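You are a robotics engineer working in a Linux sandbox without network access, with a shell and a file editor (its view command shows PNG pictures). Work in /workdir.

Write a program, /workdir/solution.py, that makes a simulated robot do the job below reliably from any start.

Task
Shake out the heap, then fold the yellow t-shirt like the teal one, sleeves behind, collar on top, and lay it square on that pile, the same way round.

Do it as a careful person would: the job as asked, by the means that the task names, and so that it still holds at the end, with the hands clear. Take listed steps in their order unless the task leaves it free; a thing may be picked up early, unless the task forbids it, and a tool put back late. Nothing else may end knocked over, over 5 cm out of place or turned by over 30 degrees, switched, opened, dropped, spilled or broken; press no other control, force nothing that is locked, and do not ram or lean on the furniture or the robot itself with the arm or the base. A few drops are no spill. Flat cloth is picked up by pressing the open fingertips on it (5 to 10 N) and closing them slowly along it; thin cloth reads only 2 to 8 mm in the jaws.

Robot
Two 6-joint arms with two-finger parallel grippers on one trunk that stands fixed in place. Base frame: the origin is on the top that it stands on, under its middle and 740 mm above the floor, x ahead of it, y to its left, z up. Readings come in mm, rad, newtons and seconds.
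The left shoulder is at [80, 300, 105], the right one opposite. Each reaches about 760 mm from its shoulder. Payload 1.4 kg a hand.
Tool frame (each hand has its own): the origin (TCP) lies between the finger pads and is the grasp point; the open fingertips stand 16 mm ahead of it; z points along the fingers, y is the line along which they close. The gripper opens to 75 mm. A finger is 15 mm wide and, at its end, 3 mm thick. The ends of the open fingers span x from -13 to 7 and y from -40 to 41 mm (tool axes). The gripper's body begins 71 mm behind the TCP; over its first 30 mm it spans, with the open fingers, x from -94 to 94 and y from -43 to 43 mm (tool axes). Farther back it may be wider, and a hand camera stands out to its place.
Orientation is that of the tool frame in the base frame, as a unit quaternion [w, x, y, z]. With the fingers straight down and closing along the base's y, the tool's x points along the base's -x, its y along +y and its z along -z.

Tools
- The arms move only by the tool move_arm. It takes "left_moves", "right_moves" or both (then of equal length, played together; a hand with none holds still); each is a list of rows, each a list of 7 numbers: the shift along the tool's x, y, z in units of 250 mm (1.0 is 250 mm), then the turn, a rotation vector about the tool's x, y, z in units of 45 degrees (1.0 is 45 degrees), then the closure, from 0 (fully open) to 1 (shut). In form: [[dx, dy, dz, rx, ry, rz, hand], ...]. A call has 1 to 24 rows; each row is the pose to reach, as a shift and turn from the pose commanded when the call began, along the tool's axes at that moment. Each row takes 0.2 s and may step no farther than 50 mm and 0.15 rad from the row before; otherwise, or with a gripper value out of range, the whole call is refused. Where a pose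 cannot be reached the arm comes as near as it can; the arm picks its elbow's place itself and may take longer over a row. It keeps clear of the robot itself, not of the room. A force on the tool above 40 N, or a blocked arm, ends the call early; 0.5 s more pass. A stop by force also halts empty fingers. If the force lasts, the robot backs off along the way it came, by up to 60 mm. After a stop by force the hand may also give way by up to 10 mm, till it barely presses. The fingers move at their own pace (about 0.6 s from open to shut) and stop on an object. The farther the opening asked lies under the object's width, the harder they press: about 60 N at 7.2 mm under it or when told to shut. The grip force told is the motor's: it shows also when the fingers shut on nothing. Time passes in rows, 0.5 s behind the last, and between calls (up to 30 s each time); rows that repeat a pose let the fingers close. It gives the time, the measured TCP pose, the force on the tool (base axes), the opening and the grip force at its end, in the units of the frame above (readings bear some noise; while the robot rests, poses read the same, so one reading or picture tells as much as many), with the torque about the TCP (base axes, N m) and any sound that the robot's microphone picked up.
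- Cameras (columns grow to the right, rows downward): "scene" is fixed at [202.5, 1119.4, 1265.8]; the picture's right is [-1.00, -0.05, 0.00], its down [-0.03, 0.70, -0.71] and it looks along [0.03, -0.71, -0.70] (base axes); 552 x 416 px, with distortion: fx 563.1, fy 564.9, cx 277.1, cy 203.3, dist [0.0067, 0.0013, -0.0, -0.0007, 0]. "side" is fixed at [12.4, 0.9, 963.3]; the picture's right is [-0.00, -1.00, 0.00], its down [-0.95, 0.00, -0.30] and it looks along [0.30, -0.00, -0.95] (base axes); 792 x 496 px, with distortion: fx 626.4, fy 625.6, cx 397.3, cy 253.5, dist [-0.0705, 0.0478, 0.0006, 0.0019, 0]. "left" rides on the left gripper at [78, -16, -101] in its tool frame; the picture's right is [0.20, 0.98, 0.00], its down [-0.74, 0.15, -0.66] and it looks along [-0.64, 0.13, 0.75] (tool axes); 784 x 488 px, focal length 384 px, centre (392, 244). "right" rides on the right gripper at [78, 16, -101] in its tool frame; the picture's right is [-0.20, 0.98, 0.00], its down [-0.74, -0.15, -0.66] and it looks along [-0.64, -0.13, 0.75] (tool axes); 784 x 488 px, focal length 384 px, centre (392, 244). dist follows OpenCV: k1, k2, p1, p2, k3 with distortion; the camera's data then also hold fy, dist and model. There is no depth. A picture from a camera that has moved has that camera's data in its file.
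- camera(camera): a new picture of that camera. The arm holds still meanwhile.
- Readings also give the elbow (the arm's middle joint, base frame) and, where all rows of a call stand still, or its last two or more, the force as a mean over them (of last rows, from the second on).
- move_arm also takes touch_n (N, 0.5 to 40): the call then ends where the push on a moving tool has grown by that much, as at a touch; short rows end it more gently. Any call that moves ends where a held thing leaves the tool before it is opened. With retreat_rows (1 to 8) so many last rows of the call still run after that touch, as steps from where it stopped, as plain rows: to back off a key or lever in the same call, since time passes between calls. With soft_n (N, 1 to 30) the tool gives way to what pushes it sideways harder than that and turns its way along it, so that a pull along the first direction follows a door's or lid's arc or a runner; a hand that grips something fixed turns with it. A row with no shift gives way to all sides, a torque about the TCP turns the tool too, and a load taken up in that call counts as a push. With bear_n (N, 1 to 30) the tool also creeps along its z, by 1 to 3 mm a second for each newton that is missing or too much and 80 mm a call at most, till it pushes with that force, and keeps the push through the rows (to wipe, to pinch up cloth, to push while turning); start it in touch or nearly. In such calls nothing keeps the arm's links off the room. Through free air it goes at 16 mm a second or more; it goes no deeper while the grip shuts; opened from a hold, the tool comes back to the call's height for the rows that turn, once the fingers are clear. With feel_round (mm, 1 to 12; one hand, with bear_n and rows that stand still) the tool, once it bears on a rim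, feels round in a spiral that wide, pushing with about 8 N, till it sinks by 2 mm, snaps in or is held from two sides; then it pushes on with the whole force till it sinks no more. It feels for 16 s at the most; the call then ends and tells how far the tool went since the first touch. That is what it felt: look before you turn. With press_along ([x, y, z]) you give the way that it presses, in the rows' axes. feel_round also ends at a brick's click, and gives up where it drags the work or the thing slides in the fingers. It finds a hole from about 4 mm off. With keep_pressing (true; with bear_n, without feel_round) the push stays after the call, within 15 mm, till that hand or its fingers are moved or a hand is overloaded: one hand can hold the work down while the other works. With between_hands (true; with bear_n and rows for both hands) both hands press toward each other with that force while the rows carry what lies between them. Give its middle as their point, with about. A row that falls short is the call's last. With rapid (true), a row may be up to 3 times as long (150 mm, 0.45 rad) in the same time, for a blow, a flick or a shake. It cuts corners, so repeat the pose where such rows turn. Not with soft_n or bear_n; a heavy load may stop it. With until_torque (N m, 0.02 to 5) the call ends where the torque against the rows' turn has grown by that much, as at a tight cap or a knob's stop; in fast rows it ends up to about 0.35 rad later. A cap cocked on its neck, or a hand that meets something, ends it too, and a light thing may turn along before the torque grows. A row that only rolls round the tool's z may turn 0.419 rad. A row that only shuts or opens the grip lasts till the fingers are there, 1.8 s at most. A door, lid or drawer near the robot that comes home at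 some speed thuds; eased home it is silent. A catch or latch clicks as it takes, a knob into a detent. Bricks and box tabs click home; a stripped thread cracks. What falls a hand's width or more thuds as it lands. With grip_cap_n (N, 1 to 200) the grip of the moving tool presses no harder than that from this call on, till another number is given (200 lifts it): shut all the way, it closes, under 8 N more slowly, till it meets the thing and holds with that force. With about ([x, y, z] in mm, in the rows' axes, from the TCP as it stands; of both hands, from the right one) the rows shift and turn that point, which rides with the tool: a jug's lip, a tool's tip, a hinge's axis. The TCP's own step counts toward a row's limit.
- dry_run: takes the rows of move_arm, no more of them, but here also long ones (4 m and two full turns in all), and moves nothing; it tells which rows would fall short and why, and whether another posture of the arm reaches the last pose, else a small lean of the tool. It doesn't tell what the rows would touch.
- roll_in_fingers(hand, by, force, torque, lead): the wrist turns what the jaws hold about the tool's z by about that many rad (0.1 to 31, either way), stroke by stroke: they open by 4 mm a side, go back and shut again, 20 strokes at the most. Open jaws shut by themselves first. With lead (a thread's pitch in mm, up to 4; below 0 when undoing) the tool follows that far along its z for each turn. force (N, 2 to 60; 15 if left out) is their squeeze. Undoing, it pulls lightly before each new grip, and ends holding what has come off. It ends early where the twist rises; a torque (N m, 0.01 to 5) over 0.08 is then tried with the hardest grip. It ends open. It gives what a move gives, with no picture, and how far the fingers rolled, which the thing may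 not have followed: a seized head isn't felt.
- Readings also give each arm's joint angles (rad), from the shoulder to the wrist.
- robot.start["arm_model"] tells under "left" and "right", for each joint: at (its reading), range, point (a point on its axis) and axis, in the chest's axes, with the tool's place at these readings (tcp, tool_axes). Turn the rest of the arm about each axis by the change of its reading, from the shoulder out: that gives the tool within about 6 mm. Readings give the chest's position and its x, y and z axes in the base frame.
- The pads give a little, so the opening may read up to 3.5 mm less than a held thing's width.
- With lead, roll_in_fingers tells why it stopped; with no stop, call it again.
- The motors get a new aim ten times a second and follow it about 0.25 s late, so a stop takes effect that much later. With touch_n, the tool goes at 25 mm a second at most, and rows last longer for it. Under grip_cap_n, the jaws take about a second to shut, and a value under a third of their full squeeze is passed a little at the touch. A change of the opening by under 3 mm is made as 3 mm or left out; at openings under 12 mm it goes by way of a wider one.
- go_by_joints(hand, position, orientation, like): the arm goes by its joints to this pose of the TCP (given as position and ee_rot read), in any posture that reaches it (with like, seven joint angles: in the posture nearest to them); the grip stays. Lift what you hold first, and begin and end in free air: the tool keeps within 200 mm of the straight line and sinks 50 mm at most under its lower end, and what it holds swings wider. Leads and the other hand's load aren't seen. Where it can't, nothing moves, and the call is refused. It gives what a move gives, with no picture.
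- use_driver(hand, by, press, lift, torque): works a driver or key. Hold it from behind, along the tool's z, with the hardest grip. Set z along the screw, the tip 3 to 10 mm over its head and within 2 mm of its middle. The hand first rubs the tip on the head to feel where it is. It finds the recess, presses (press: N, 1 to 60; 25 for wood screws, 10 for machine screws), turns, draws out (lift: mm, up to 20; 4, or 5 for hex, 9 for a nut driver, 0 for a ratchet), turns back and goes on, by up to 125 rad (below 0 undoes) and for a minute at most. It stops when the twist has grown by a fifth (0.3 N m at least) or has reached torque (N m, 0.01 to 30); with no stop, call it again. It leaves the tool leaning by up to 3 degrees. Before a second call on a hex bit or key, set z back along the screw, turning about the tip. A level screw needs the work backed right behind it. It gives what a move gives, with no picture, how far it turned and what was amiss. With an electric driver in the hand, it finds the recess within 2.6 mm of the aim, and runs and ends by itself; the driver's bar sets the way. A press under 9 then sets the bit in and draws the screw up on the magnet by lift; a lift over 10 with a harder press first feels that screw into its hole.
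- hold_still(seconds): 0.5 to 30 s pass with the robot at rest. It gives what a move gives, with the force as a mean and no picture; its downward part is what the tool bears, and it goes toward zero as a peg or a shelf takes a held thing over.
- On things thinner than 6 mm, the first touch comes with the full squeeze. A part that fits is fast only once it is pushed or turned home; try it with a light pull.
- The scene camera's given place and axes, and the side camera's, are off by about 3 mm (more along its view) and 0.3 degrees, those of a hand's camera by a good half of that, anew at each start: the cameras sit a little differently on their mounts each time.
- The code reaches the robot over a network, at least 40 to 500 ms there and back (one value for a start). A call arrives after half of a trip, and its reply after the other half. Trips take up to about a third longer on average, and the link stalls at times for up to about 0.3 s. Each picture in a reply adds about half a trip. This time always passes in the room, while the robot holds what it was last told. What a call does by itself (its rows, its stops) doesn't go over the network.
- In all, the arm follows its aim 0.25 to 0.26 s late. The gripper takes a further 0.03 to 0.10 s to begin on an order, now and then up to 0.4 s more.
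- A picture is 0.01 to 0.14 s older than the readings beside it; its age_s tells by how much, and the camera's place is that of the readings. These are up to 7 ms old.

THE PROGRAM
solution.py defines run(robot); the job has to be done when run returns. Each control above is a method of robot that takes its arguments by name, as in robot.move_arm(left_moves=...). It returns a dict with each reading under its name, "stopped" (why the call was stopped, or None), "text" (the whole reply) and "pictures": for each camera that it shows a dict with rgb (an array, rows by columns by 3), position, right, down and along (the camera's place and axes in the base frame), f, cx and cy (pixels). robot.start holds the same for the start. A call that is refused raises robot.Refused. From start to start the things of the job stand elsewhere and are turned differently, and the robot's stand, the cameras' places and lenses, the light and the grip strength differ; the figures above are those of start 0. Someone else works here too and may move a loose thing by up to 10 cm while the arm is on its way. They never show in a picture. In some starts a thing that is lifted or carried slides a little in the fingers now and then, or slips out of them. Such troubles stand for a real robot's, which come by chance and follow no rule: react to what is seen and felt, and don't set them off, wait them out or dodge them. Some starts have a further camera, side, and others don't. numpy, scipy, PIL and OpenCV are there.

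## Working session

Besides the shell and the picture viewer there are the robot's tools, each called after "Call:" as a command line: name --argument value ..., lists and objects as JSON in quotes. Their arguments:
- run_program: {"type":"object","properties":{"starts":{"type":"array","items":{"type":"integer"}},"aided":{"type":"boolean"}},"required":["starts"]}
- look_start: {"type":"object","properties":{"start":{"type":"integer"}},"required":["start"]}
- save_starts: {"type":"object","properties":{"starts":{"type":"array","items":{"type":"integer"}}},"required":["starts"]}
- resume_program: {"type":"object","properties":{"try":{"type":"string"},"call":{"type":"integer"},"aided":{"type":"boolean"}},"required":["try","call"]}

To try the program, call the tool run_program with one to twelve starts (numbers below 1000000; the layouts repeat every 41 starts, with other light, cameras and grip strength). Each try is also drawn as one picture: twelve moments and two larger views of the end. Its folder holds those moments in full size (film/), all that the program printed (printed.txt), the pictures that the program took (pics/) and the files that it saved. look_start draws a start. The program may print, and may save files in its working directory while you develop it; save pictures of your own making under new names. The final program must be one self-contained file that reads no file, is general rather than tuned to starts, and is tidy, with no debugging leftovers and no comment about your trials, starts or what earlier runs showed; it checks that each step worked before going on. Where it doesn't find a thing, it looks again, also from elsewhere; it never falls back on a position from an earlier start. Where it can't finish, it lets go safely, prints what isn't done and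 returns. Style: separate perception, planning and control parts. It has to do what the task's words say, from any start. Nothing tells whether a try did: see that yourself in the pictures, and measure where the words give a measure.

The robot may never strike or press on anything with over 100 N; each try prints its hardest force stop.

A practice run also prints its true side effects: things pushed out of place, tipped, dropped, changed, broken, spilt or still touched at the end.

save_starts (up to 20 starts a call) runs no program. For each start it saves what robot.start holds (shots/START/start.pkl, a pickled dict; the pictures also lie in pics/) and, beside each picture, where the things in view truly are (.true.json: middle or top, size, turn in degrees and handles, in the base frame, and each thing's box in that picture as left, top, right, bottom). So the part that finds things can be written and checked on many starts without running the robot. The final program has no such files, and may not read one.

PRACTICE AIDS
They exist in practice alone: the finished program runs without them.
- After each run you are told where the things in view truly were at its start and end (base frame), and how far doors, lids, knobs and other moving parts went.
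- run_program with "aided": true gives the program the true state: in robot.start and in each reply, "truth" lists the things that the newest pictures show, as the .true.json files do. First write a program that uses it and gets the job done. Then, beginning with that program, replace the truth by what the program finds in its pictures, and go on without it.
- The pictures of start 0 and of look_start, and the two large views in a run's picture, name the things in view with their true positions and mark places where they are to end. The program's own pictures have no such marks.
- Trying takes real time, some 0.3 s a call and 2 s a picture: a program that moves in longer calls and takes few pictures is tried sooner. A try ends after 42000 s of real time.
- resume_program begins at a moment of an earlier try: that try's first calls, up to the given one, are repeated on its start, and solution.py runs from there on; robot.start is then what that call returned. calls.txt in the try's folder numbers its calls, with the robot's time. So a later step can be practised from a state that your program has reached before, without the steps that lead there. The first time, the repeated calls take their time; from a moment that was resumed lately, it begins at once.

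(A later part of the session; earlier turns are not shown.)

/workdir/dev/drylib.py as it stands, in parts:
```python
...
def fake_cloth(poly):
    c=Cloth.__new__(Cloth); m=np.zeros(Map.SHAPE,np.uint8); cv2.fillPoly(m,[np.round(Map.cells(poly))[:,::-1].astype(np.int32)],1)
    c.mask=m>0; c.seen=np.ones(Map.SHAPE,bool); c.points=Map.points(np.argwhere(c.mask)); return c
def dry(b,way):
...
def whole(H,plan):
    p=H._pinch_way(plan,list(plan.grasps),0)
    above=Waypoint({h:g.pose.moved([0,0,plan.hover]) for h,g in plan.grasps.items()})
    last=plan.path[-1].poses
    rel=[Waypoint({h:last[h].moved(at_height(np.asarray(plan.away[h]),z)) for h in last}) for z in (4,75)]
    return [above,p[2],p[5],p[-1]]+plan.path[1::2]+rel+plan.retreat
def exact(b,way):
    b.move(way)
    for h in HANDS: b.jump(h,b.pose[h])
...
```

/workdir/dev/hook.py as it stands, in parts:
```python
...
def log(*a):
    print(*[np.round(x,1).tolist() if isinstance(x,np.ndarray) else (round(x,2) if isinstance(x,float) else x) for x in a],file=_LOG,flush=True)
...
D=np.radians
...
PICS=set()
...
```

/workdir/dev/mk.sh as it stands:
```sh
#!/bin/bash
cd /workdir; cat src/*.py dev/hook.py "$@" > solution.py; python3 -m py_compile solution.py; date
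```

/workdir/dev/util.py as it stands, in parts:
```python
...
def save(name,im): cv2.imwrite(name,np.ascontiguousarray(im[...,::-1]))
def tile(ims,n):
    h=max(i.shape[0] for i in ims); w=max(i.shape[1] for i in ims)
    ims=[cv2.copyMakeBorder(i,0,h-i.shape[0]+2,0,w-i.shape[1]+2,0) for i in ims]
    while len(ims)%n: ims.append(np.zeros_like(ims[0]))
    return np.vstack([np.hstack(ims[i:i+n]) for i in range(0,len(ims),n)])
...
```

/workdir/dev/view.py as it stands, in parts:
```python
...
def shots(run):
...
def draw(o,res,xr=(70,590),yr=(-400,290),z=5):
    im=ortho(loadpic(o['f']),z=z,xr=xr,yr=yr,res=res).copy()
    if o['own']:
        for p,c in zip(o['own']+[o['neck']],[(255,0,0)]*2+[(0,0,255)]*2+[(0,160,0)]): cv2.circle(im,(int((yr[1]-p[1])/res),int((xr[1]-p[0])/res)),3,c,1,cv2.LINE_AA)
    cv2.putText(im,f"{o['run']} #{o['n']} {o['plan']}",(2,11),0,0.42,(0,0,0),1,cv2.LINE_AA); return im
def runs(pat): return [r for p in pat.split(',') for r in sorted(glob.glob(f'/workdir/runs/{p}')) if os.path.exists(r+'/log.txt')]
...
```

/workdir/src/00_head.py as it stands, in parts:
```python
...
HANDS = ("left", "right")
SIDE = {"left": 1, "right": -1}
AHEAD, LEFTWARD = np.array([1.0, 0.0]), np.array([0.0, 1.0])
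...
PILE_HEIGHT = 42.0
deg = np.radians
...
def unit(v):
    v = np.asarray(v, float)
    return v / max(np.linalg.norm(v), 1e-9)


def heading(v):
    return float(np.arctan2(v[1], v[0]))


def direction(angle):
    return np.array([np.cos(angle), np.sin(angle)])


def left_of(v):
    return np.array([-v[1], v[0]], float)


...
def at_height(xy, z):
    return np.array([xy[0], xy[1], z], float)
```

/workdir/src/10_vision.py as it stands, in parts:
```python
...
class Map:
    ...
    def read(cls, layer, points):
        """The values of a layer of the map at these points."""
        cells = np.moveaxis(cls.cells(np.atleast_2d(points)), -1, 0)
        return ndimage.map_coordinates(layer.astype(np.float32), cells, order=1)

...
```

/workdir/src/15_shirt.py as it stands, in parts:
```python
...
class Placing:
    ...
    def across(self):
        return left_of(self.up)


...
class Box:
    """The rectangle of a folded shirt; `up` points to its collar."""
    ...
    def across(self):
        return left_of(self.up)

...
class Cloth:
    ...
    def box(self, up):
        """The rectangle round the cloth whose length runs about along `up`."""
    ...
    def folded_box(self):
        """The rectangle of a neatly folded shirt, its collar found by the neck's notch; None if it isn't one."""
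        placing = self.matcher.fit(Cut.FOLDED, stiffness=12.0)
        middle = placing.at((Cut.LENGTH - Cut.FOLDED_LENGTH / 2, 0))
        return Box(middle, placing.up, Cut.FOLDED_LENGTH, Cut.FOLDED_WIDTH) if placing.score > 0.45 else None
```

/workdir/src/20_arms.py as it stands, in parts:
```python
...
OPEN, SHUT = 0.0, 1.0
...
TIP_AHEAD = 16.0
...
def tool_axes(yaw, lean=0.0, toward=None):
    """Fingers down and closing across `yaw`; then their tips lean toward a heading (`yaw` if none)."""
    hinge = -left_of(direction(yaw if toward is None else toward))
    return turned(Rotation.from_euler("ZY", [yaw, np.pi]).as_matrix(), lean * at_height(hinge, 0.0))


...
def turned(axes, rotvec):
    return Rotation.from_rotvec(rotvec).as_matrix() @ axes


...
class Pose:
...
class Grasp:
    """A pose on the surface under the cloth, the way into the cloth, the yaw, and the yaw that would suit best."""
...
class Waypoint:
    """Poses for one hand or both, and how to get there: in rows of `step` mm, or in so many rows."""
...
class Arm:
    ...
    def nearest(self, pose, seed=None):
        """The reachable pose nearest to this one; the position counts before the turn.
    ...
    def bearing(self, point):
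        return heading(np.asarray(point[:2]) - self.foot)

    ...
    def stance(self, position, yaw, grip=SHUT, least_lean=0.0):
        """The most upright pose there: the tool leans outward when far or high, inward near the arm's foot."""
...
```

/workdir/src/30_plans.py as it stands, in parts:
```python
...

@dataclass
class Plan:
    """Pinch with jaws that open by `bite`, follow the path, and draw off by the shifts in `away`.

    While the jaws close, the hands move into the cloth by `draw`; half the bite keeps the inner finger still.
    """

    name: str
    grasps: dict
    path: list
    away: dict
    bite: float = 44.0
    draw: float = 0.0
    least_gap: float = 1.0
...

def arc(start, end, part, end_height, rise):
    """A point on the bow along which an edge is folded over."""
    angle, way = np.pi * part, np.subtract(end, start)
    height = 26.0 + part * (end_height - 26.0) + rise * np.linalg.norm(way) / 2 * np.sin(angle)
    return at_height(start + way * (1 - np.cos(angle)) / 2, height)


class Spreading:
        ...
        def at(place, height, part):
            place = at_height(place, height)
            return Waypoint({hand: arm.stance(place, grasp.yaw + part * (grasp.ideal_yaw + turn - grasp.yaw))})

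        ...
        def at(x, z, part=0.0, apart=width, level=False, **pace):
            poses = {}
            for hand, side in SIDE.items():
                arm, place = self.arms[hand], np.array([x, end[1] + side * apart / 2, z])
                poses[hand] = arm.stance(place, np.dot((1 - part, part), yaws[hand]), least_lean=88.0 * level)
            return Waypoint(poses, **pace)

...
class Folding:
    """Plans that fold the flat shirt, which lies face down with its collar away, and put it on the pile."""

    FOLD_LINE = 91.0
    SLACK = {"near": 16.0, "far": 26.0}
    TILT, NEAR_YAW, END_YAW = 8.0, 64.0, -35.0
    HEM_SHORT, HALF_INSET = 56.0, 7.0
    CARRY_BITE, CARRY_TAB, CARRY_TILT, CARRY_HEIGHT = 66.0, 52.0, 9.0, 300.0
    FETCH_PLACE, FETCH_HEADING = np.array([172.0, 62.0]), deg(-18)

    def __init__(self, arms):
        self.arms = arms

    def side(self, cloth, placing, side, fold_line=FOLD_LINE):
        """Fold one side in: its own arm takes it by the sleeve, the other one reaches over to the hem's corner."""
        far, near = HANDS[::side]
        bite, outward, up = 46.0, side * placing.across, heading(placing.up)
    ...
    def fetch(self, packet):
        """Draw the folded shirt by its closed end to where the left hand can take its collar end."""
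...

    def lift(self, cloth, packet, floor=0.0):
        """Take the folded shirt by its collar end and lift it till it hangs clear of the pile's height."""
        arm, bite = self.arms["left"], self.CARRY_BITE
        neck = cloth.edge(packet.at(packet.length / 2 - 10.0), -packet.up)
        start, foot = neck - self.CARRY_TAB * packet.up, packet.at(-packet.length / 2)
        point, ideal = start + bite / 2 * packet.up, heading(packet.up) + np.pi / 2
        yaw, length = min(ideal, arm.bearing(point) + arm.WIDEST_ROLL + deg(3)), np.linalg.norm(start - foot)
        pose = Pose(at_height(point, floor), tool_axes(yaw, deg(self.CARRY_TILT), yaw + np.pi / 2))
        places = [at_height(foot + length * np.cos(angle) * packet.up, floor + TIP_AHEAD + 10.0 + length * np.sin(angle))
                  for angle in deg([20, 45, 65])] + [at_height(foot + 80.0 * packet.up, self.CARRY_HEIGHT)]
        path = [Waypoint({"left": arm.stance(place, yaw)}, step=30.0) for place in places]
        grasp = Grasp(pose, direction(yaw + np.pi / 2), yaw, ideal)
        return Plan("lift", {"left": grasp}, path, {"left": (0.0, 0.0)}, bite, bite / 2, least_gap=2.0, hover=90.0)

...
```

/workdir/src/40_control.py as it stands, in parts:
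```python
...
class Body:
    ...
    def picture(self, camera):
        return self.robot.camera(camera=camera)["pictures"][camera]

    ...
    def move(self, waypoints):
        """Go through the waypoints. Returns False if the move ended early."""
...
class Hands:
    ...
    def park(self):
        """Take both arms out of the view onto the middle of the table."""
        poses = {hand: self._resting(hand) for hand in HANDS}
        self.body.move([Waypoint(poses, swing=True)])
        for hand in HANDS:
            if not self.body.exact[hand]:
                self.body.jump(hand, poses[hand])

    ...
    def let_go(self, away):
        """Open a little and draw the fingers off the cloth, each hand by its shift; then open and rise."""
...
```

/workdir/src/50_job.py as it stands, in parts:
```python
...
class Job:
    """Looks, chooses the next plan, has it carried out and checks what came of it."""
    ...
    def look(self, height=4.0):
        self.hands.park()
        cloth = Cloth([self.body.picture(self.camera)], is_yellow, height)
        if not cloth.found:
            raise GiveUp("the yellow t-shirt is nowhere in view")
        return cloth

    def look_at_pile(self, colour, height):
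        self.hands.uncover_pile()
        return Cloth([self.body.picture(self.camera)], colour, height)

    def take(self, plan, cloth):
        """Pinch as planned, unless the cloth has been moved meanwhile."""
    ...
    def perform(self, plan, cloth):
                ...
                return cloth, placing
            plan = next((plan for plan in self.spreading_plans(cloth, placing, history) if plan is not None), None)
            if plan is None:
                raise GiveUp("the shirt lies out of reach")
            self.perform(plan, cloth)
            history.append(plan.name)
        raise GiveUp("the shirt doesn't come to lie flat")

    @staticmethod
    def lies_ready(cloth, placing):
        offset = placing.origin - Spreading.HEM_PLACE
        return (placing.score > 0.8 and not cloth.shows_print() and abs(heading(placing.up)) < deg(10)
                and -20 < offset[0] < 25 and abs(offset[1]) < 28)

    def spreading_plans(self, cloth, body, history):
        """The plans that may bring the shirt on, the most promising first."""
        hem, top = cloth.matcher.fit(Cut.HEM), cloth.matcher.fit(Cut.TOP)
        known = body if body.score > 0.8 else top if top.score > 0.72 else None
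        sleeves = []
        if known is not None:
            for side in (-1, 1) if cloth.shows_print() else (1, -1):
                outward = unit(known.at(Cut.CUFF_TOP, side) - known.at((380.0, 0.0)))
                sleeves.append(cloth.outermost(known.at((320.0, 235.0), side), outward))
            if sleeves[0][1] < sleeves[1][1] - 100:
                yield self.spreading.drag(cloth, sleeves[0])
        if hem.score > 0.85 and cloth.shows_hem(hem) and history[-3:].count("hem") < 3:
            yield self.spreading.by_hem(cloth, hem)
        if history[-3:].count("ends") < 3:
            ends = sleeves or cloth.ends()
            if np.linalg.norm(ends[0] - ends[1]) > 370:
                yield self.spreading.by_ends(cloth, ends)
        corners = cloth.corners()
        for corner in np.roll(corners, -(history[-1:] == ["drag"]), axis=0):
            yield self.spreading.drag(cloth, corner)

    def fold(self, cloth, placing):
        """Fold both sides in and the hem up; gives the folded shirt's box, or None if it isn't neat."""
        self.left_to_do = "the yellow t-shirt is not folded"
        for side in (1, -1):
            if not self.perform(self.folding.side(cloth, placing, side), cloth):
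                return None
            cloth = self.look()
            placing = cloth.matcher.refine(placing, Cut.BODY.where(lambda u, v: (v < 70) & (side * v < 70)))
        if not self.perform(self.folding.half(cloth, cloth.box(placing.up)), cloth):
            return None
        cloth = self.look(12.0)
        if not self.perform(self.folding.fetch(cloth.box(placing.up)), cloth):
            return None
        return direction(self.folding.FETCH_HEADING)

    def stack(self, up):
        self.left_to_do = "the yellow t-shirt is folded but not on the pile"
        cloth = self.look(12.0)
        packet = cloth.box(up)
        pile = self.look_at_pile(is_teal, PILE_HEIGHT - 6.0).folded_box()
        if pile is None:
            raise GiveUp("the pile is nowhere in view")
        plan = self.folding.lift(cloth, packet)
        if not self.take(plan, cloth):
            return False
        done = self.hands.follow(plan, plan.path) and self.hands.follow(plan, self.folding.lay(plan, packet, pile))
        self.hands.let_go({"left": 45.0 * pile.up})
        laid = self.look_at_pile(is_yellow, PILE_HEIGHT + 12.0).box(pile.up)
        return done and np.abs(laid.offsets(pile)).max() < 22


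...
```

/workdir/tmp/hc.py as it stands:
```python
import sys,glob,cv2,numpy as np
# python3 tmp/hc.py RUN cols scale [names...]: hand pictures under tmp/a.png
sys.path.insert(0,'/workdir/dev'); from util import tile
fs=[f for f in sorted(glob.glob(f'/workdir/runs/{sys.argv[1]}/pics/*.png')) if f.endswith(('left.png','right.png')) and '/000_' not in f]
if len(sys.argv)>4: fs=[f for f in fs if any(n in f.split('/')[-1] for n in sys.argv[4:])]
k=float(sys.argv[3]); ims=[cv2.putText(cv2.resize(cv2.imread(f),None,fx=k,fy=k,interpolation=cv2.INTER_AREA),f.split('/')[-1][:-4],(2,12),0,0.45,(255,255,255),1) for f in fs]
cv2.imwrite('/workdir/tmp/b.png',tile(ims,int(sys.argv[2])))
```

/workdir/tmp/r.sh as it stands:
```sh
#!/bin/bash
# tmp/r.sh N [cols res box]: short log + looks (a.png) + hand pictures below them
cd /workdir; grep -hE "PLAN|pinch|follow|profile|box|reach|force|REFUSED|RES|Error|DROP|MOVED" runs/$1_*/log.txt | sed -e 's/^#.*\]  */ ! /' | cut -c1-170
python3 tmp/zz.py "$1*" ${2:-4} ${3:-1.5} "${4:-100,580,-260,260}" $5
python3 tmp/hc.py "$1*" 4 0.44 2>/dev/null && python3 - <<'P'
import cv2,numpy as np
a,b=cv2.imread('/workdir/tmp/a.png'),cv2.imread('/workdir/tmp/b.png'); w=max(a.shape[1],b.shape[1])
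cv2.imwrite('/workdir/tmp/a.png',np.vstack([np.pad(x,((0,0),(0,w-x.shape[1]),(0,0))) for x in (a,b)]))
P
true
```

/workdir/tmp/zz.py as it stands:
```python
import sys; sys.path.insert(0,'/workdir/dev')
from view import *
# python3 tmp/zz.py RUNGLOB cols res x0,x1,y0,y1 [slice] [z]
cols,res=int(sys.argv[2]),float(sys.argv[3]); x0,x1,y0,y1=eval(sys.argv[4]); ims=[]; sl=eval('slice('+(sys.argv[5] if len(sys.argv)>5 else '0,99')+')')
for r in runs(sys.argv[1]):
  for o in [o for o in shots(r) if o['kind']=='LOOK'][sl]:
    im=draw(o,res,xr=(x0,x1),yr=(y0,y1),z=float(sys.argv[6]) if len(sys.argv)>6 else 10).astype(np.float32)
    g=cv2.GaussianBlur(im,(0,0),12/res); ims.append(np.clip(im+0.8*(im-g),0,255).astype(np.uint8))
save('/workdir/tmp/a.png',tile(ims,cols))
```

Call:
resume_program --try "023_start25" --call 42 --aided true

```text
start 25: the program ran to its end; ended at 228 s after 61 calls; force stops 0; side effects: none; picture: runs/032_start25/film.png
truly, at the start (base frame, mm): yellow t-shirt middle [333.0, -221.0, 32.0], its own corners (two of the hem, then the upper outer ends) [[254.0, -225.0, 1.0], [326.0, -216.0, 1.0], [382.0, -319.0, 1.0], [278.0, -144.0, 1.0]], the middle of its top edge [417.0, -243.0, 5.0], 20% lying open; folded teal t-shirt middle [260.0, 313.0, 31.0], turned 97.0 degrees; folded red t-shirt middle [260.0, 306.0, 10.0], turned 94.0 degrees
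truly, at the end (base frame, mm): yellow t-shirt middle [306.0, 329.0, 63.0], its own corners (two of the hem, then the upper outer ends) [[206.0, 264.0, 56.0], [236.0, 335.0, 73.0], [272.0, 322.0, 56.0], [271.0, 319.0, 57.0]], the middle of its top edge [219.0, 322.0, 57.0], 26% lying open
Not done: the yellow t-shirt is folded but not on the pile (the attempts are used up).
```

```bash
cd /workdir; tmp/r.sh 032 3 1.6 "100,580,-240,450"
```

```text
PLAN side True {'left': ([509.0, 190.0], -38, 13), 'right': ([166.0, 149.0], 61, 28)}
pinch True [3.2, 1.8]
follow True [3.2, 1.8]
profile [137.9, 26.1] -4 [(103, -161), (104, -159), (103, -159), (101, -197), (98, -187)]
PLAN side True {'right': ([476.0, -195.0], 31, 8), 'left': ([146.0, -116.0], -68, 28)}
pinch True [3.2, 2.5]
follow True [3.2, 2.5]
profile [137.8, 16.2] -4 [(107, -87), (109, -85), (108, -86), (103, -89), (98, -91)]
box mid [345.0, 13.0] up -5 L 414 W 195 over 4
PLAN half True {'left': ([154.0, 115.0], -107, 28), 'right': ([145.0, -65.0], 97, 28)}
pinch True [4.0, 2.2]
follow True [4.0, 2.2]
box mid [458.0, 6.0] up -9 L 203 W 197 over 3
PLAN fetch True {'left': ([365.0, 20.0], -99, 12)}
pinch True [3.2]
follow True [3.2]
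box mid [292.0, 21.0] up -22 L 221 W 194 over 4
PLAN lift True {'left': ([366.0, -10.0], 68, 9)}
pinch True [3.6]
follow True [3.6]
follow True [3.6]
box mid [291.0, 326.0] up -168 L 205 W 184 over 12
```

View /workdir/tmp/a.png

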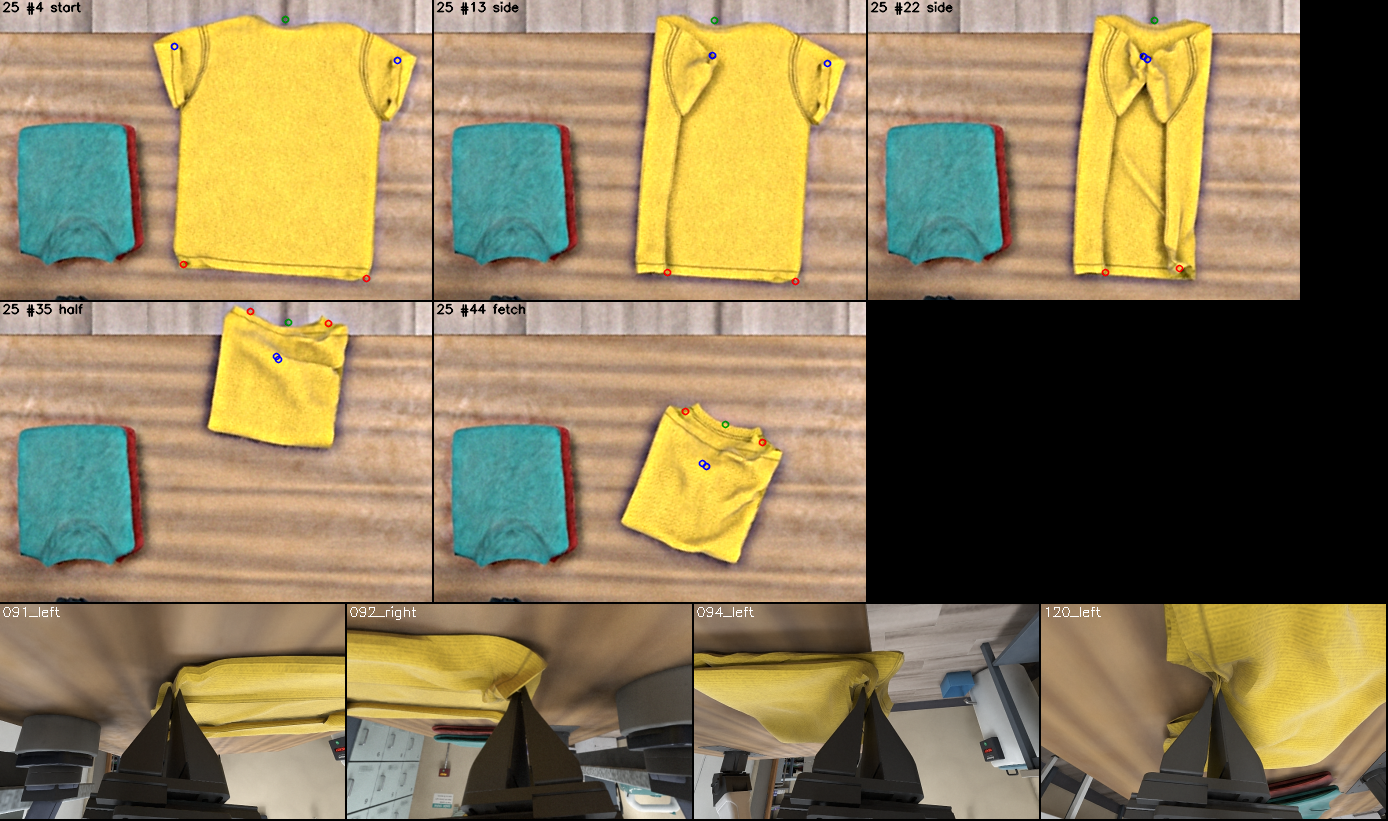

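```bash
cd /workdir; ls runs/032_start25/pics | grep png | tail -7 | tr '\n' ' '; sed -n '/PLAN lift/,$p' runs/032_start25/log.txt | cut -c1-200; grep pile runs/032_start25/log.txt; cat > tmp/fin.py <<'EOF'
import sys; sys.path.insert(0,'/workdir/dev')
from view import *
# python3 tmp/fin.py RUNGLOB: scene pictures (cropped) and the last side picture
ims=[]
for r in runs(sys.argv[1]):
    for f in sorted(glob.glob(r+'/pics/*_scene.png'))[-2:]:
        im=cv2.imread(f)[...,::-1]; ims.append(cv2.resize(np.ascontiguousarray(im[110:370,90:350]),(460,460),interpolation=cv2.INTER_CUBIC))
    f=sorted(glob.glob(r+'/pics/*_side.png'))[-1]
    o=shots(r)[-1]; x,y=o['neck'][0]+110,o['neck'][1]
    im=draw(o,0.8,xr=(x-184,x+184),yr=(y-184,y+184),z=55); ims.append(cv2.resize(im,(460,460)))
save('/workdir/tmp/a.png',tile(ims,3))
EOF
python3 tmp/fin.py "032*"
```

```text
111_side.png 114_side.png 118_side.png 120_left.png 122_scene.png 125_scene.png 129_side.png PLAN lift True {'left': ([366.0, -10.0], 68, 9)}
#50 t=None cam side open=0.29 top=41.0 own=[[356, -75, 6], [405, 48, 5], [322, 20, 21], [317, 14, 19]] neck=[384, -17, 2]
#51 t=208.9 real 32 move_arm n=13 | l [339, 1, 26] gap 3.6/54 F [-1, 2, 0] 
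pinch True [3.6]
#52 t=None cam left open=0.27 top=42.0 own=[[358, -56, 8], [398, 39, 14], [321, 24, 20], [315, 19, 18]] neck=[342, 4, 9]
#53 t=212.0 real 39 move_arm n=12 | l [263, 32, 292] gap 3.6/55 F [-1, 1, -3] 
follow True [3.6]
#54 t=None cam scene open=0.1 top=288.0 own=[[284, -15, 260], [314, 33, 268], [269, 36, 220], [265, 29, 215]] neck=[270, 29, 276]
#55 t=217.6 real 75 move_arm n=24 | l [299, 318, 174] gap 3.6/54 F [2, 0, 2] 
#56 t=219.7 real 26 move_arm n=8 | l [220, 317, 82] gap 3.6/55 F [2, -1, 1] 
follow True [3.6]
#57 t=None cam scene open=0.23 top=108.0 own=[[227, 279, 87], [240, 334, 87], [271, 322, 55], [270, 319, 56]] neck=[217, 323, 66]
#58 t=222.2 real 24 move_arm n=9 | l [171, 319, 151] gap 32.4/0 F [0, 0, -2] 
#59 t=225.7 real 3 move_arm n=14 | l [297, 62, 186] gap 32.4/0 F [-3, 3, -2] | r [192, -542, 231] gap 37.4/0 F [1, 0, 0] 
#60 t=227.4 real 2 move_arm n=6 | l [216, -104, 202] gap 32.4/0 F [-1, 4, -3] | r [192, -542, 231] gap 37.4/0 F [1, -1, 0] 
#61 t=None cam side open=0.26 top=105.0 own=[[206, 264, 56], [236, 335, 73], [272, 322, 56], [271, 319, 57]] neck=[219, 322, 57]
box mid [291.0, 326.0] up -168 L 205 W 184 over 12
pile mid [269.0, 321.0] up -179 L 229 W 189 over 0
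```

View /workdir/tmp/a.png

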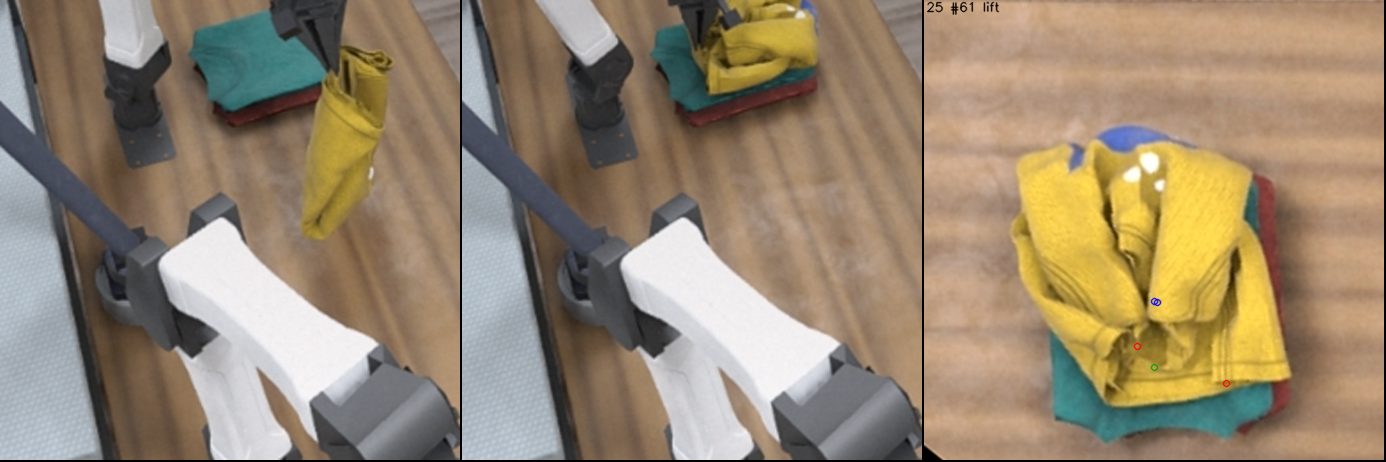

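```bash
cd /workdir; sed -n '74,80p' runs/032_start25/calls.txt | cut -c1-120; grep -n "^#3[3-6]" runs/032_start25/log.txt | cut -c1-120
cat > dev/e17.py <<'EOF'
def go(job,pts,yaw,step=22.):
    arm=job.body.arms['left']
    return job.body.move([Waypoint({'left':arm.stance(np.array(p,float),yaw)},step=step) for p in pts])
def edge_plan(job,edge,inward,yaw,bite=50.,tab=34.,tilt=10.,floor=0.):
    inw=left_of(direction(yaw)); inw=inw*np.sign(inw@inward)
    start=edge+tab*inward
    pose=Pose(at_height(start-bite/2*inw,floor),tool_axes(yaw,D(tilt),heading(inw)))
    return Plan('lift',{'left':Grasp(pose,inw,yaw,yaw)},[],{},bite,bite/2,least_gap=2.0,hover=80.),start
def _do(job):
    b,H,F=job.body,job.hands,job.folding; arm=b.arms['left']
    cloth=job.look(12.); pk=cloth.box(AHEAD)
    edge=cloth.edge(pk.at(-pk.length/2),pk.up); yaw=min(heading(pk.up)+np.pi/2,arm.bearing(edge)+D(115))
    plan,s=edge_plan(job,edge,pk.up,yaw)
    job.take(plan,cloth)
    go(job,[(*(s+10*pk.up),110)],yaw); b.picture('scene')
    go(job,[(*(s+30*pk.up),200),(*(s+10*pk.up),270)],yaw); b.picture('scene'); b.picture('side')
    yaw=D(85); L=195
    go(job,[(190,60,250),(200,60,16+L-12),(200+0.3*L,60,16+0.82*L)],yaw,14.); b.picture('scene')
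    go(job,[(200+0.75*L,60,16+0.45*L),(200+L,60,32)],yaw); H.let_go({'left':30*AHEAD})
    cloth=job.look(14.); pk=cloth.box(AHEAD)
    pile=job.look_at_pile(is_teal,PILE_HEIGHT-6.0).folded_box()
    edge=cloth.edge(pk.at(0,pk.width/2),-pk.across); yaw=heading(pk.up)
    plan,s=edge_plan(job,edge,-pk.across,yaw)
    job.take(plan,cloth)
    go(job,[(*(s-10*pk.across),90)],yaw); b.picture('scene')
    go(job,[(*(s+10*pk.across),135)],yaw); b.picture('scene')
    yaw=heading(-pile.up); e=pile.at(0,-(pk.width/2-34))
    go(job,[(*(e+130*pile.across),135)],yaw); b.picture('scene')
    go(job,[(*(e+60*pile.across),115),(*e,42+34)],yaw); b.picture('scene'); H.let_go({'left':-30*pile.across})
    job.look_at_pile(is_yellow,PILE_HEIGHT+12.0).box(pile.up); log('LOOK')
Job.do=_do
EOF
dev/mk.sh dev/e17.py; python3 dev/fake.py 25 032 35 | grep -E "PLAN|RES|Err|Trace|line|Not" | cut -c1-200
```

```text
74 169.9 s move_arm
75 173.5 s move_arm
76 175.5 s move_arm
77 175.6 s camera
78 179.3 s move_arm
79 181.1 s move_arm
80 181.1 s camera
49:#33 t=173.5 real 2 move_arm n=15 | l [336, 488, 197] gap 36.4/0 F [2, 1, 0] | r [336, -484, 197] gap 37.4/0 F [2, -1,
50:#34 t=175.5 real 1 move_arm n=7 | l [195, 542, 233] gap 36.4/0 F [1, 2, 2] | r [194, -542, 232] gap 37.4/0 F [0, -1, 
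51:#35 t=None cam side open=0.28 top=51.0 own=[[546, -75, 3], [565, 49, -13], [493, 8, 20], [488, 4, 17]] neck=[547, -12
54:#36 t=179.3 real 2 move_arm n=15 | l [421, 220, 123] gap 42.5/0 F [-3, 1, -2] 
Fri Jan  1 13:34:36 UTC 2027
PLAN lift True {'left': ([367.0, 24.0], 72, 10)}
PLAN lift True {'left': ([472.0, 95.0], -9, 10)}
```

Call:
resume_program --try "032_start25" --call 76 --aided true

```text
start 25: the program ran to its end; ended at 229 s after 36 calls; force stops 0; side effects: none; picture: runs/033_start25/film.png
truly, at the start (base frame, mm): yellow t-shirt middle [333.0, -221.0, 32.0], its own corners (two of the hem, then the upper outer ends) [[254.0, -225.0, 1.0], [326.0, -216.0, 1.0], [382.0, -319.0, 1.0], [278.0, -144.0, 1.0]], the middle of its top edge [417.0, -243.0, 5.0], 20% lying open; folded teal t-shirt middle [260.0, 313.0, 31.0], turned 97.0 degrees; folded red t-shirt middle [260.0, 306.0, 10.0], turned 94.0 degrees
truly, at the end (base frame, mm): yellow t-shirt middle [267.0, 261.0, 43.0], its own corners (two of the hem, then the upper outer ends) [[203.0, 109.0, 12.0], [235.0, 330.0, 43.0], [263.0, 396.0, 43.0], [204.0, 204.0, 11.0]], the middle of its top edge [192.0, 226.0, 35.0], 32% lying open
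The yellow t-shirt lies folded on the pile.
```

```bash
cd /workdir; cat > tmp/sc.py <<'EOF'
import sys; sys.path.insert(0,'/workdir/dev')
from view import *
# python3 tmp/sc.py RUNGLOB cols [size]: scene pictures cropped round the shirt, and the looks, in order
ims=[]; S=int(sys.argv[3]) if len(sys.argv)>3 else 300
for r in runs(sys.argv[1]):
    looks={o['f']:o for o in shots(r) if o['kind']=='LOOK'}
    for f in sorted(glob.glob(r+'/pics/*.png')):
        if f.endswith('_scene.png') and '/000_' not in f:
            im=cv2.imread(f)[...,::-1].astype(int); m=(im[...,0]>1.9*im[...,2])&(im[...,1]>1.6*im[...,2])&(im[...,1]>0.72*im[...,0])&(im[...,0]>70)
            m=cv2.morphologyEx(m.astype(np.uint8),cv2.MORPH_OPEN,np.ones((5,5))); y,x=[int(np.median(a)) for a in np.nonzero(m)] if m.any() else (200,270)
            y,x=np.clip(y,85,im.shape[0]-85),np.clip(x,85,im.shape[1]-85)
            ims.append(cv2.putText(cv2.resize(im[y-85:y+85,x-85:x+85].astype(np.uint8),(S,S),interpolation=cv2.INTER_CUBIC),f.split('/')[-1][:3],(2,12),0,0.45,(255,255,255),1))
        elif f in looks:
            o=looks[f]; x,y=np.mean([p[:2] for p in o['own'][2:]],0); z=np.mean([p[2] for p in o['own'][2:]])
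            ims.append(cv2.resize(draw(o,0.9,xr=(x-190,x+190),yr=(y-190,y+190),z=z),(S,S),interpolation=cv2.INTER_AREA))
save('/workdir/tmp/a.png',tile(ims,int(sys.argv[2])))
EOF
grep -hE "PLAN|pinch|box|pile|reach|force|REFUSED|Error|MOVED" runs/033_start25/log.txt | cut -c1-200; python3 tmp/sc.py "033*" 5 290
```

```text
box mid [458.0, 6.0] up -9 L 203 W 197 over 3
PLAN lift True {'left': ([366.0, 24.0], 72, 10)}
pinch True [4.0]
box mid [304.0, 82.0] up 17 L 219 W 189 over 11
pile mid [269.0, 325.0] up -176 L 229 W 189 over 0
PLAN lift True {'left': ([283.0, 154.0], 17, 10)}
pinch True [3.6]
box mid [264.0, 274.0] up -168 L 199 W 282 over 17
```

View /workdir/tmp/a.png

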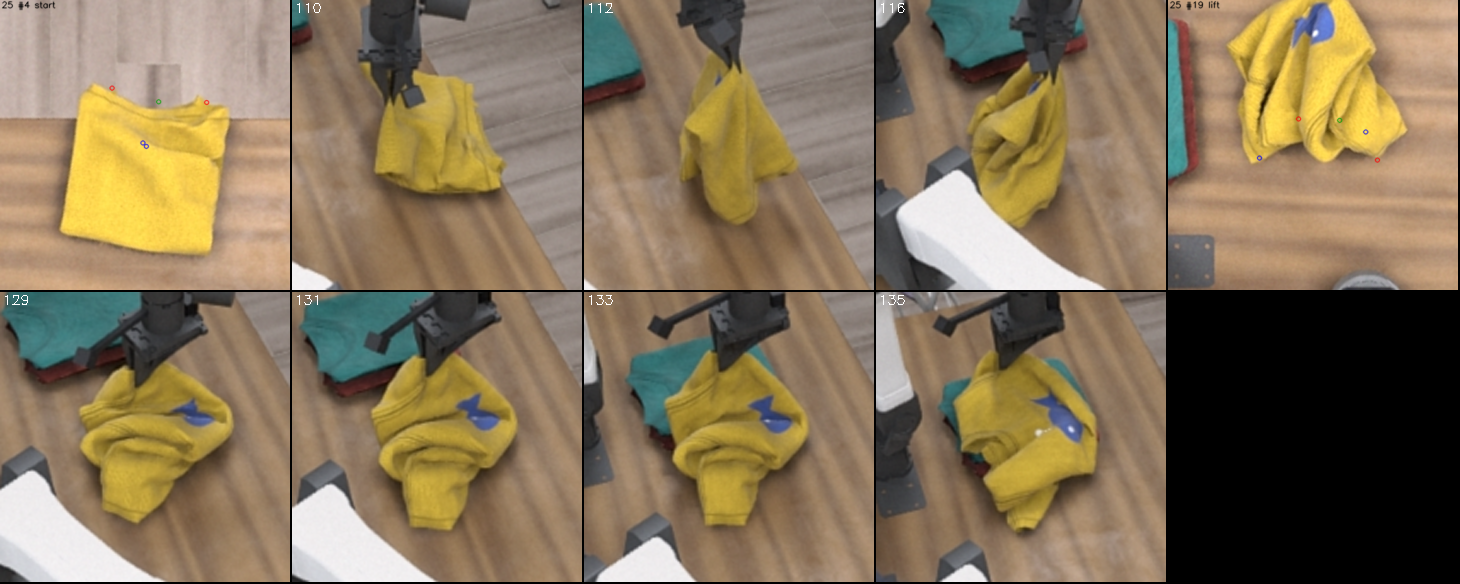

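```bash
cd /workdir; cp src/30_plans.py old/30_plans_032A.py; python3 - <<'EOF'
p='src/30_plans.py'; s=open(p).read()
a=s.index('    def lift(self')
s=s[:a]+'''    @staticmethod
    def _carrying(hand, position, up, tilt=0.0):
        """A pose at a shoulder of the folded shirt: the wrists lean apart, and tilt to lower the outer finger."""
        axes = tool_axes(heading(up) + np.pi / 2, deg(28), heading(up) - SIDE[hand] * np.pi / 2)
        return Pose(position, turned(axes, tilt * at_height(left_of(up), 0.0)), SHUT)

    def _held(self, hold, foot, up, along, height, **pace):
        """Both hands at the shirt's shoulders, `along` from the place of its fold and `height` up."""
        return Waypoint({hand: self._carrying(hand, at_height(foot + along * up + hold.across[hand] * left_of(up), height), up)
                         for hand in HANDS}, **pace)

    def lift(self, cloth, packet):
        """Take the folded shirt by both shoulders and lift it till it hangs clear of the pile's height."""
        bite, foot, starts, grasps = self.CARRY_BITE, packet.at(-packet.length / 2), {}, {}
        for hand, side in SIDE.items():
            top = cloth.edge(packet.at(packet.length / 2 - 15.0, side * (packet.width / 2 - 20.0)), -packet.up)
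            starts[hand] = top - self.CARRY_TAB * packet.up
            point = at_height(starts[hand] + bite / 2 * packet.up, 0.0)
            grasps[hand] = Grasp(self._carrying(hand, point, packet.up, deg(self.CARRY_TILT)), -packet.up)
        hold = Hold(np.mean([(start - foot) @ packet.up for start in starts.values()]),
                    {hand: (starts[hand] - foot) @ packet.across + side * 3.0 for hand, side in SIDE.items()})
        path = [self._held(hold, foot, packet.up, hold.length * np.cos(angle), 26.0 + hold.length * np.sin(angle), step=30.0)
                for angle in deg([15, 35, 55, 72])]
        path.append(self._held(hold, foot, packet.up, 70.0, hold.clear_height, step=30.0))
        above = Waypoint({hand: self._carrying(hand, at_height(packet.at(packet.length / 2, side * 120.0), 130.0), packet.up)
                          for hand, side in SIDE.items()}, swing=True)
        return hold, Plan("lift", grasps, path, {hand: 28.0 * packet.up for hand in HANDS}, bite, bite / 2,
                          least_gap=2.0, hover=80.0, approach=[above])

    def lay(self, hold, packet, pile):
        """Waypoints that set the hanging fold on the pile's closed end and lay the shirt down, collar on top."""
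        up, foot, tip, length = -pile.up, pile.at(-packet.length / 2), PILE_HEIGHT + TIP_AHEAD, hold.length
        start = packet.at(70.0 - packet.length / 2)
        way = [self._held(hold, (start + foot) / 2, unit(up + packet.up), 0.0, hold.clear_height, step=30.0)]
        for along, height, pace in ((0, hold.clear_height, {"step": 30.0}), (0, hold.clear_height, {"rows": 2}),
                                    (4, tip + length + 4, {"step": 14.0}),
                                    (0.25 * length, tip + 0.92 * length, {"step": 18.0}),
                                    (0.72 * length, tip + 0.52 * length, {"step": 22.0}),
                                    (length + 4.0, tip + 22, {"step": 16.0})):
            way.append(self._held(hold, foot, up, -along, height, **pace))
        return way
'''
s=s.replace("CARRY_BITE, CARRY_TAB, CARRY_TILT, CARRY_HEIGHT = 66.0, 52.0, 9.0, 300.0","CARRY_BITE, CARRY_TAB, CARRY_TILT = 56.0, 42.0, 8.0")
s=s.replace("np.array([172.0, 62.0]), deg(-18)","np.array([172.0, 45.0]), deg(-10)")
s=s.replace('''def arc(start''','''@dataclass
class Hold:
    """How the hands hold the folded shirt: how far from its fold, and how far each from its middle."""

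    length: float
    across: dict

    @property
    def clear_height(self):
        return PILE_HEIGHT + TIP_AHEAD + self.length + 36.0


def arc(start''',1)
open(p,'w').write(s)
p='src/50_job.py'; s=open(p).read()
s=s.replace("plan = self.folding.lift(cloth, packet)","self.hands.park()\n        hold, plan = self.folding.lift(cloth, packet)")
s=s.replace("self.folding.lay(plan, packet, pile)","self.folding.lay(hold, packet, pile)").replace('{"left": 45.0 * pile.up}','{hand: 36.0 * pile.up for hand in HANDS}')
open(p,'w').write(s)
EOF
cat > dev/e16.py <<'EOF'
def _do(job):
    b,H,F=job.body,job.hands,job.folding; out=[]; first=True
    H.park()
    for x,y,a in ((285,25,-10),(285,25,-2),(285,25,-20),(270,5,-10),(300,45,-10)):
        pk=Box(np.array([x,y],float),direction(D(a)),222,190); c=fake_cloth(np.array([pk.at(i*111,j*95) for i,j in ((1,1),(1,-1),(-1,-1),(-1,1))]))
        hold,plan=F.lift(c,pk)
        if first: exact(b,plan.approach); first=False; P=(hold,plan,pk)
        out.append(dry(b,whole(H,plan)[:4]+plan.path))
    log('RES lift',*out); hold,plan,pk=P
    exact(b,plan.path[-1:])
    for x in (240,280,320):
      for a in (-20,0,20):
        out=[]
        for y in (220,270,320,370):
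            way=F.lay(hold,pk,Box(np.array([x,y],float),-direction(D(a)),229,189))
            near=[{h:b.arms[h].nearest(p) for h,p in w.poses.items()} for w in way]
            out.append(f"y{y}:"+dry(b,way).split('*')[0]+'/%d/%d,%d,%d'%(max(v[2][0] for n in near for v in n.values()),*[np.degrees(near[k][h][2][1]) for k,h in ((1,'right'),(-1,'right'),(-1,'left'))]))
        log('RES',x,a,*out)
Job.do=_do
EOF
dev/mk.sh dev/drylib.py dev/e16.py; python3 dev/fake.py 25 032 35 | grep -E "Err|Trace|line|Not" | cut -c1-200
```

```text
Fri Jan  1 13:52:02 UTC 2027
```

Call:
resume_program --try "032_start25" --call 76

```text
start 25: the program ran to its end; ended at 195 s after 51 calls; force stops 0; side effects: none; picture: runs/034_start25/film.png
truly, at the start (base frame, mm): yellow t-shirt middle [333.0, -221.0, 32.0], its own corners (two of the hem, then the upper outer ends) [[254.0, -225.0, 1.0], [326.0, -216.0, 1.0], [382.0, -319.0, 1.0], [278.0, -144.0, 1.0]], the middle of its top edge [417.0, -243.0, 5.0], 20% lying open; folded teal t-shirt middle [260.0, 313.0, 31.0], turned 97.0 degrees; folded red t-shirt middle [260.0, 306.0, 10.0], turned 94.0 degrees
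truly, at the end (base frame, mm): yellow t-shirt middle [452.0, 5.0, 13.0], its own corners (two of the hem, then the upper outer ends) [[546.0, -75.0, 3.0], [565.0, 49.0, -13.0], [493.0, 8.0, 20.0], [488.0, 4.0, 17.0]], the middle of its top edge [547.0, -12.0, -19.0], 28% lying open; folded teal t-shirt middle [266.0, 324.0, 31.0], turned 92.0 degrees; folded red t-shirt middle [261.0, 313.0, 10.0], turned 92.0 degrees
The yellow t-shirt lies folded on the pile.
```

```bash
cd /workdir; grep -hE "RES|Err|Trace|line|Not" $(ls -d runs/* | tail -1)/log.txt | cut -c1-200; ls -d runs/* | tail -1
```

```text
RES lift ok*l9 ok*l9 ok*l9 ok*l9 ok*l9
RES 240 -20 y220:ok/0/13,0,0 y270:ok/7/20,0,0 y320:ok/5/27,4,0 y370:l7A18/1/35,15,1
RES 240 0 y220:ok/0/23,0,0 y270:ok/3/30,0,0 y320:ok/1/37,0,0 y370:ok/1/46,9,0
RES 240 20 y220:l7B31/1/34,0,1 y270:l7B7/4/41,0,0 y320:ok/1/50,0,0 y370:ok/2/60,9,0
RES 280 -20 y220:ok/0/17,0,0 y270:ok/0/24,0,0 y320:ok/0/31,6,0 y370:ok/1/39,17,3
RES 280 0 y220:ok/0/27,0,0 y270:ok/4/34,0,0 y320:ok/1/41,1,0 y370:ok/1/50,11,0
RES 280 20 y220:ok/3/39,0,0 y270:ok/1/46,0,0 y320:ok/1/55,2,0 y370:ok/9/65,12,0
RES 320 -20 y220:ok/0/21,0,0 y270:ok/4/28,0,0 y320:ok/1/35,8,0 y370:ok/1/43,18,5
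RES 320 0 y220:ok/2/32,0,0 y270:ok/1/39,0,0 y320:ok/1/46,4,0 y370:ok/2/56,14,0
RES 320 20 y220:ok/4/44,0,0 y270:ok/1/51,0,0 y320:ok/2/61,6,0 y370:ok/12/72,15,0
runs/034_start25
```

```bash
cd /workdir; cat > dev/e18.py <<'EOF'
PICS.update(['lift'])
def _do(job):
    cloth=job.look(12.); 
    job.perform(job.folding.fetch(cloth.box(AHEAD)),cloth)
    log('RES',job.stack(direction(job.folding.FETCH_HEADING))); log('LOOK')
Job.do=_do
_lap=Job.look_at_pile
def _l(self,*a):
    c=_lap(self,*a); log('LOOK'); return c
Job.look_at_pile=_l
EOF
dev/mk.sh dev/e18.py; python3 dev/fake.py 25 032 44 | grep -E "PLAN|Err|Trace|line|Not" | cut -c1-200
```

```text
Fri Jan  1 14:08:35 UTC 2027
PLAN fetch True {'left': ([196.0, 60.0], -112, 12)}
PLAN lift True {'left': ([396.0, 62.0], 70, 29), 'right': ([340.0, -82.0], 66, 29)}
```

Call:
resume_program --try "032_start25" --call 76 --aided true

```text
start 25: the program ran to its end; ended at 237 s after 33 calls; force stops 0; side effects: none; picture: runs/035_start25/film.png
truly, at the start (base frame, mm): yellow t-shirt middle [333.0, -221.0, 32.0], its own corners (two of the hem, then the upper outer ends) [[254.0, -225.0, 1.0], [326.0, -216.0, 1.0], [382.0, -319.0, 1.0], [278.0, -144.0, 1.0]], the middle of its top edge [417.0, -243.0, 5.0], 20% lying open; folded teal t-shirt middle [260.0, 313.0, 31.0], turned 97.0 degrees; folded red t-shirt middle [260.0, 306.0, 10.0], turned 94.0 degrees
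truly, at the end (base frame, mm): yellow t-shirt middle [319.0, 351.0, 50.0], its own corners (two of the hem, then the upper outer ends) [[209.0, 253.0, 52.0], [191.0, 381.0, 69.0], [321.0, 317.0, 82.0], [425.0, 281.0, 11.0]], the middle of its top edge [299.0, 437.0, 31.0], 37% lying open
The yellow t-shirt lies folded on the pile.
```

```bash
cd /workdir; R=$(ls -d runs/* | tail -1); echo $R; grep -hE "PLAN|pinch|follow|box|pile|reach|force|REFUSED|Error|MOVED|RES" $R/log.txt | cut -c1-200; python3 tmp/sc.py "$(basename $R)" 3 400
```

```text
runs/035_start25
box mid [458.0, 6.0] up -9 L 203 W 197 over 3
PLAN fetch True {'left': ([365.0, 20.0], -99, 12)}
pinch True [3.2]
follow True [3.2]
box mid [295.0, 18.0] up -15 L 220 W 194 over 3
pile mid [269.0, 321.0] up -178 L 229 W 189 over 0
PLAN lift True {'left': ([393.0, 71.0], 77, 29), 'right': ([354.0, -78.0], 73, 29)}
pinch True [4.0, 4.3]
follow True [4.0, 4.3]
follow True [4.0, 2.9]
box mid [306.0, 330.0] up -179 L 288 W 215 over 4
RES False
```

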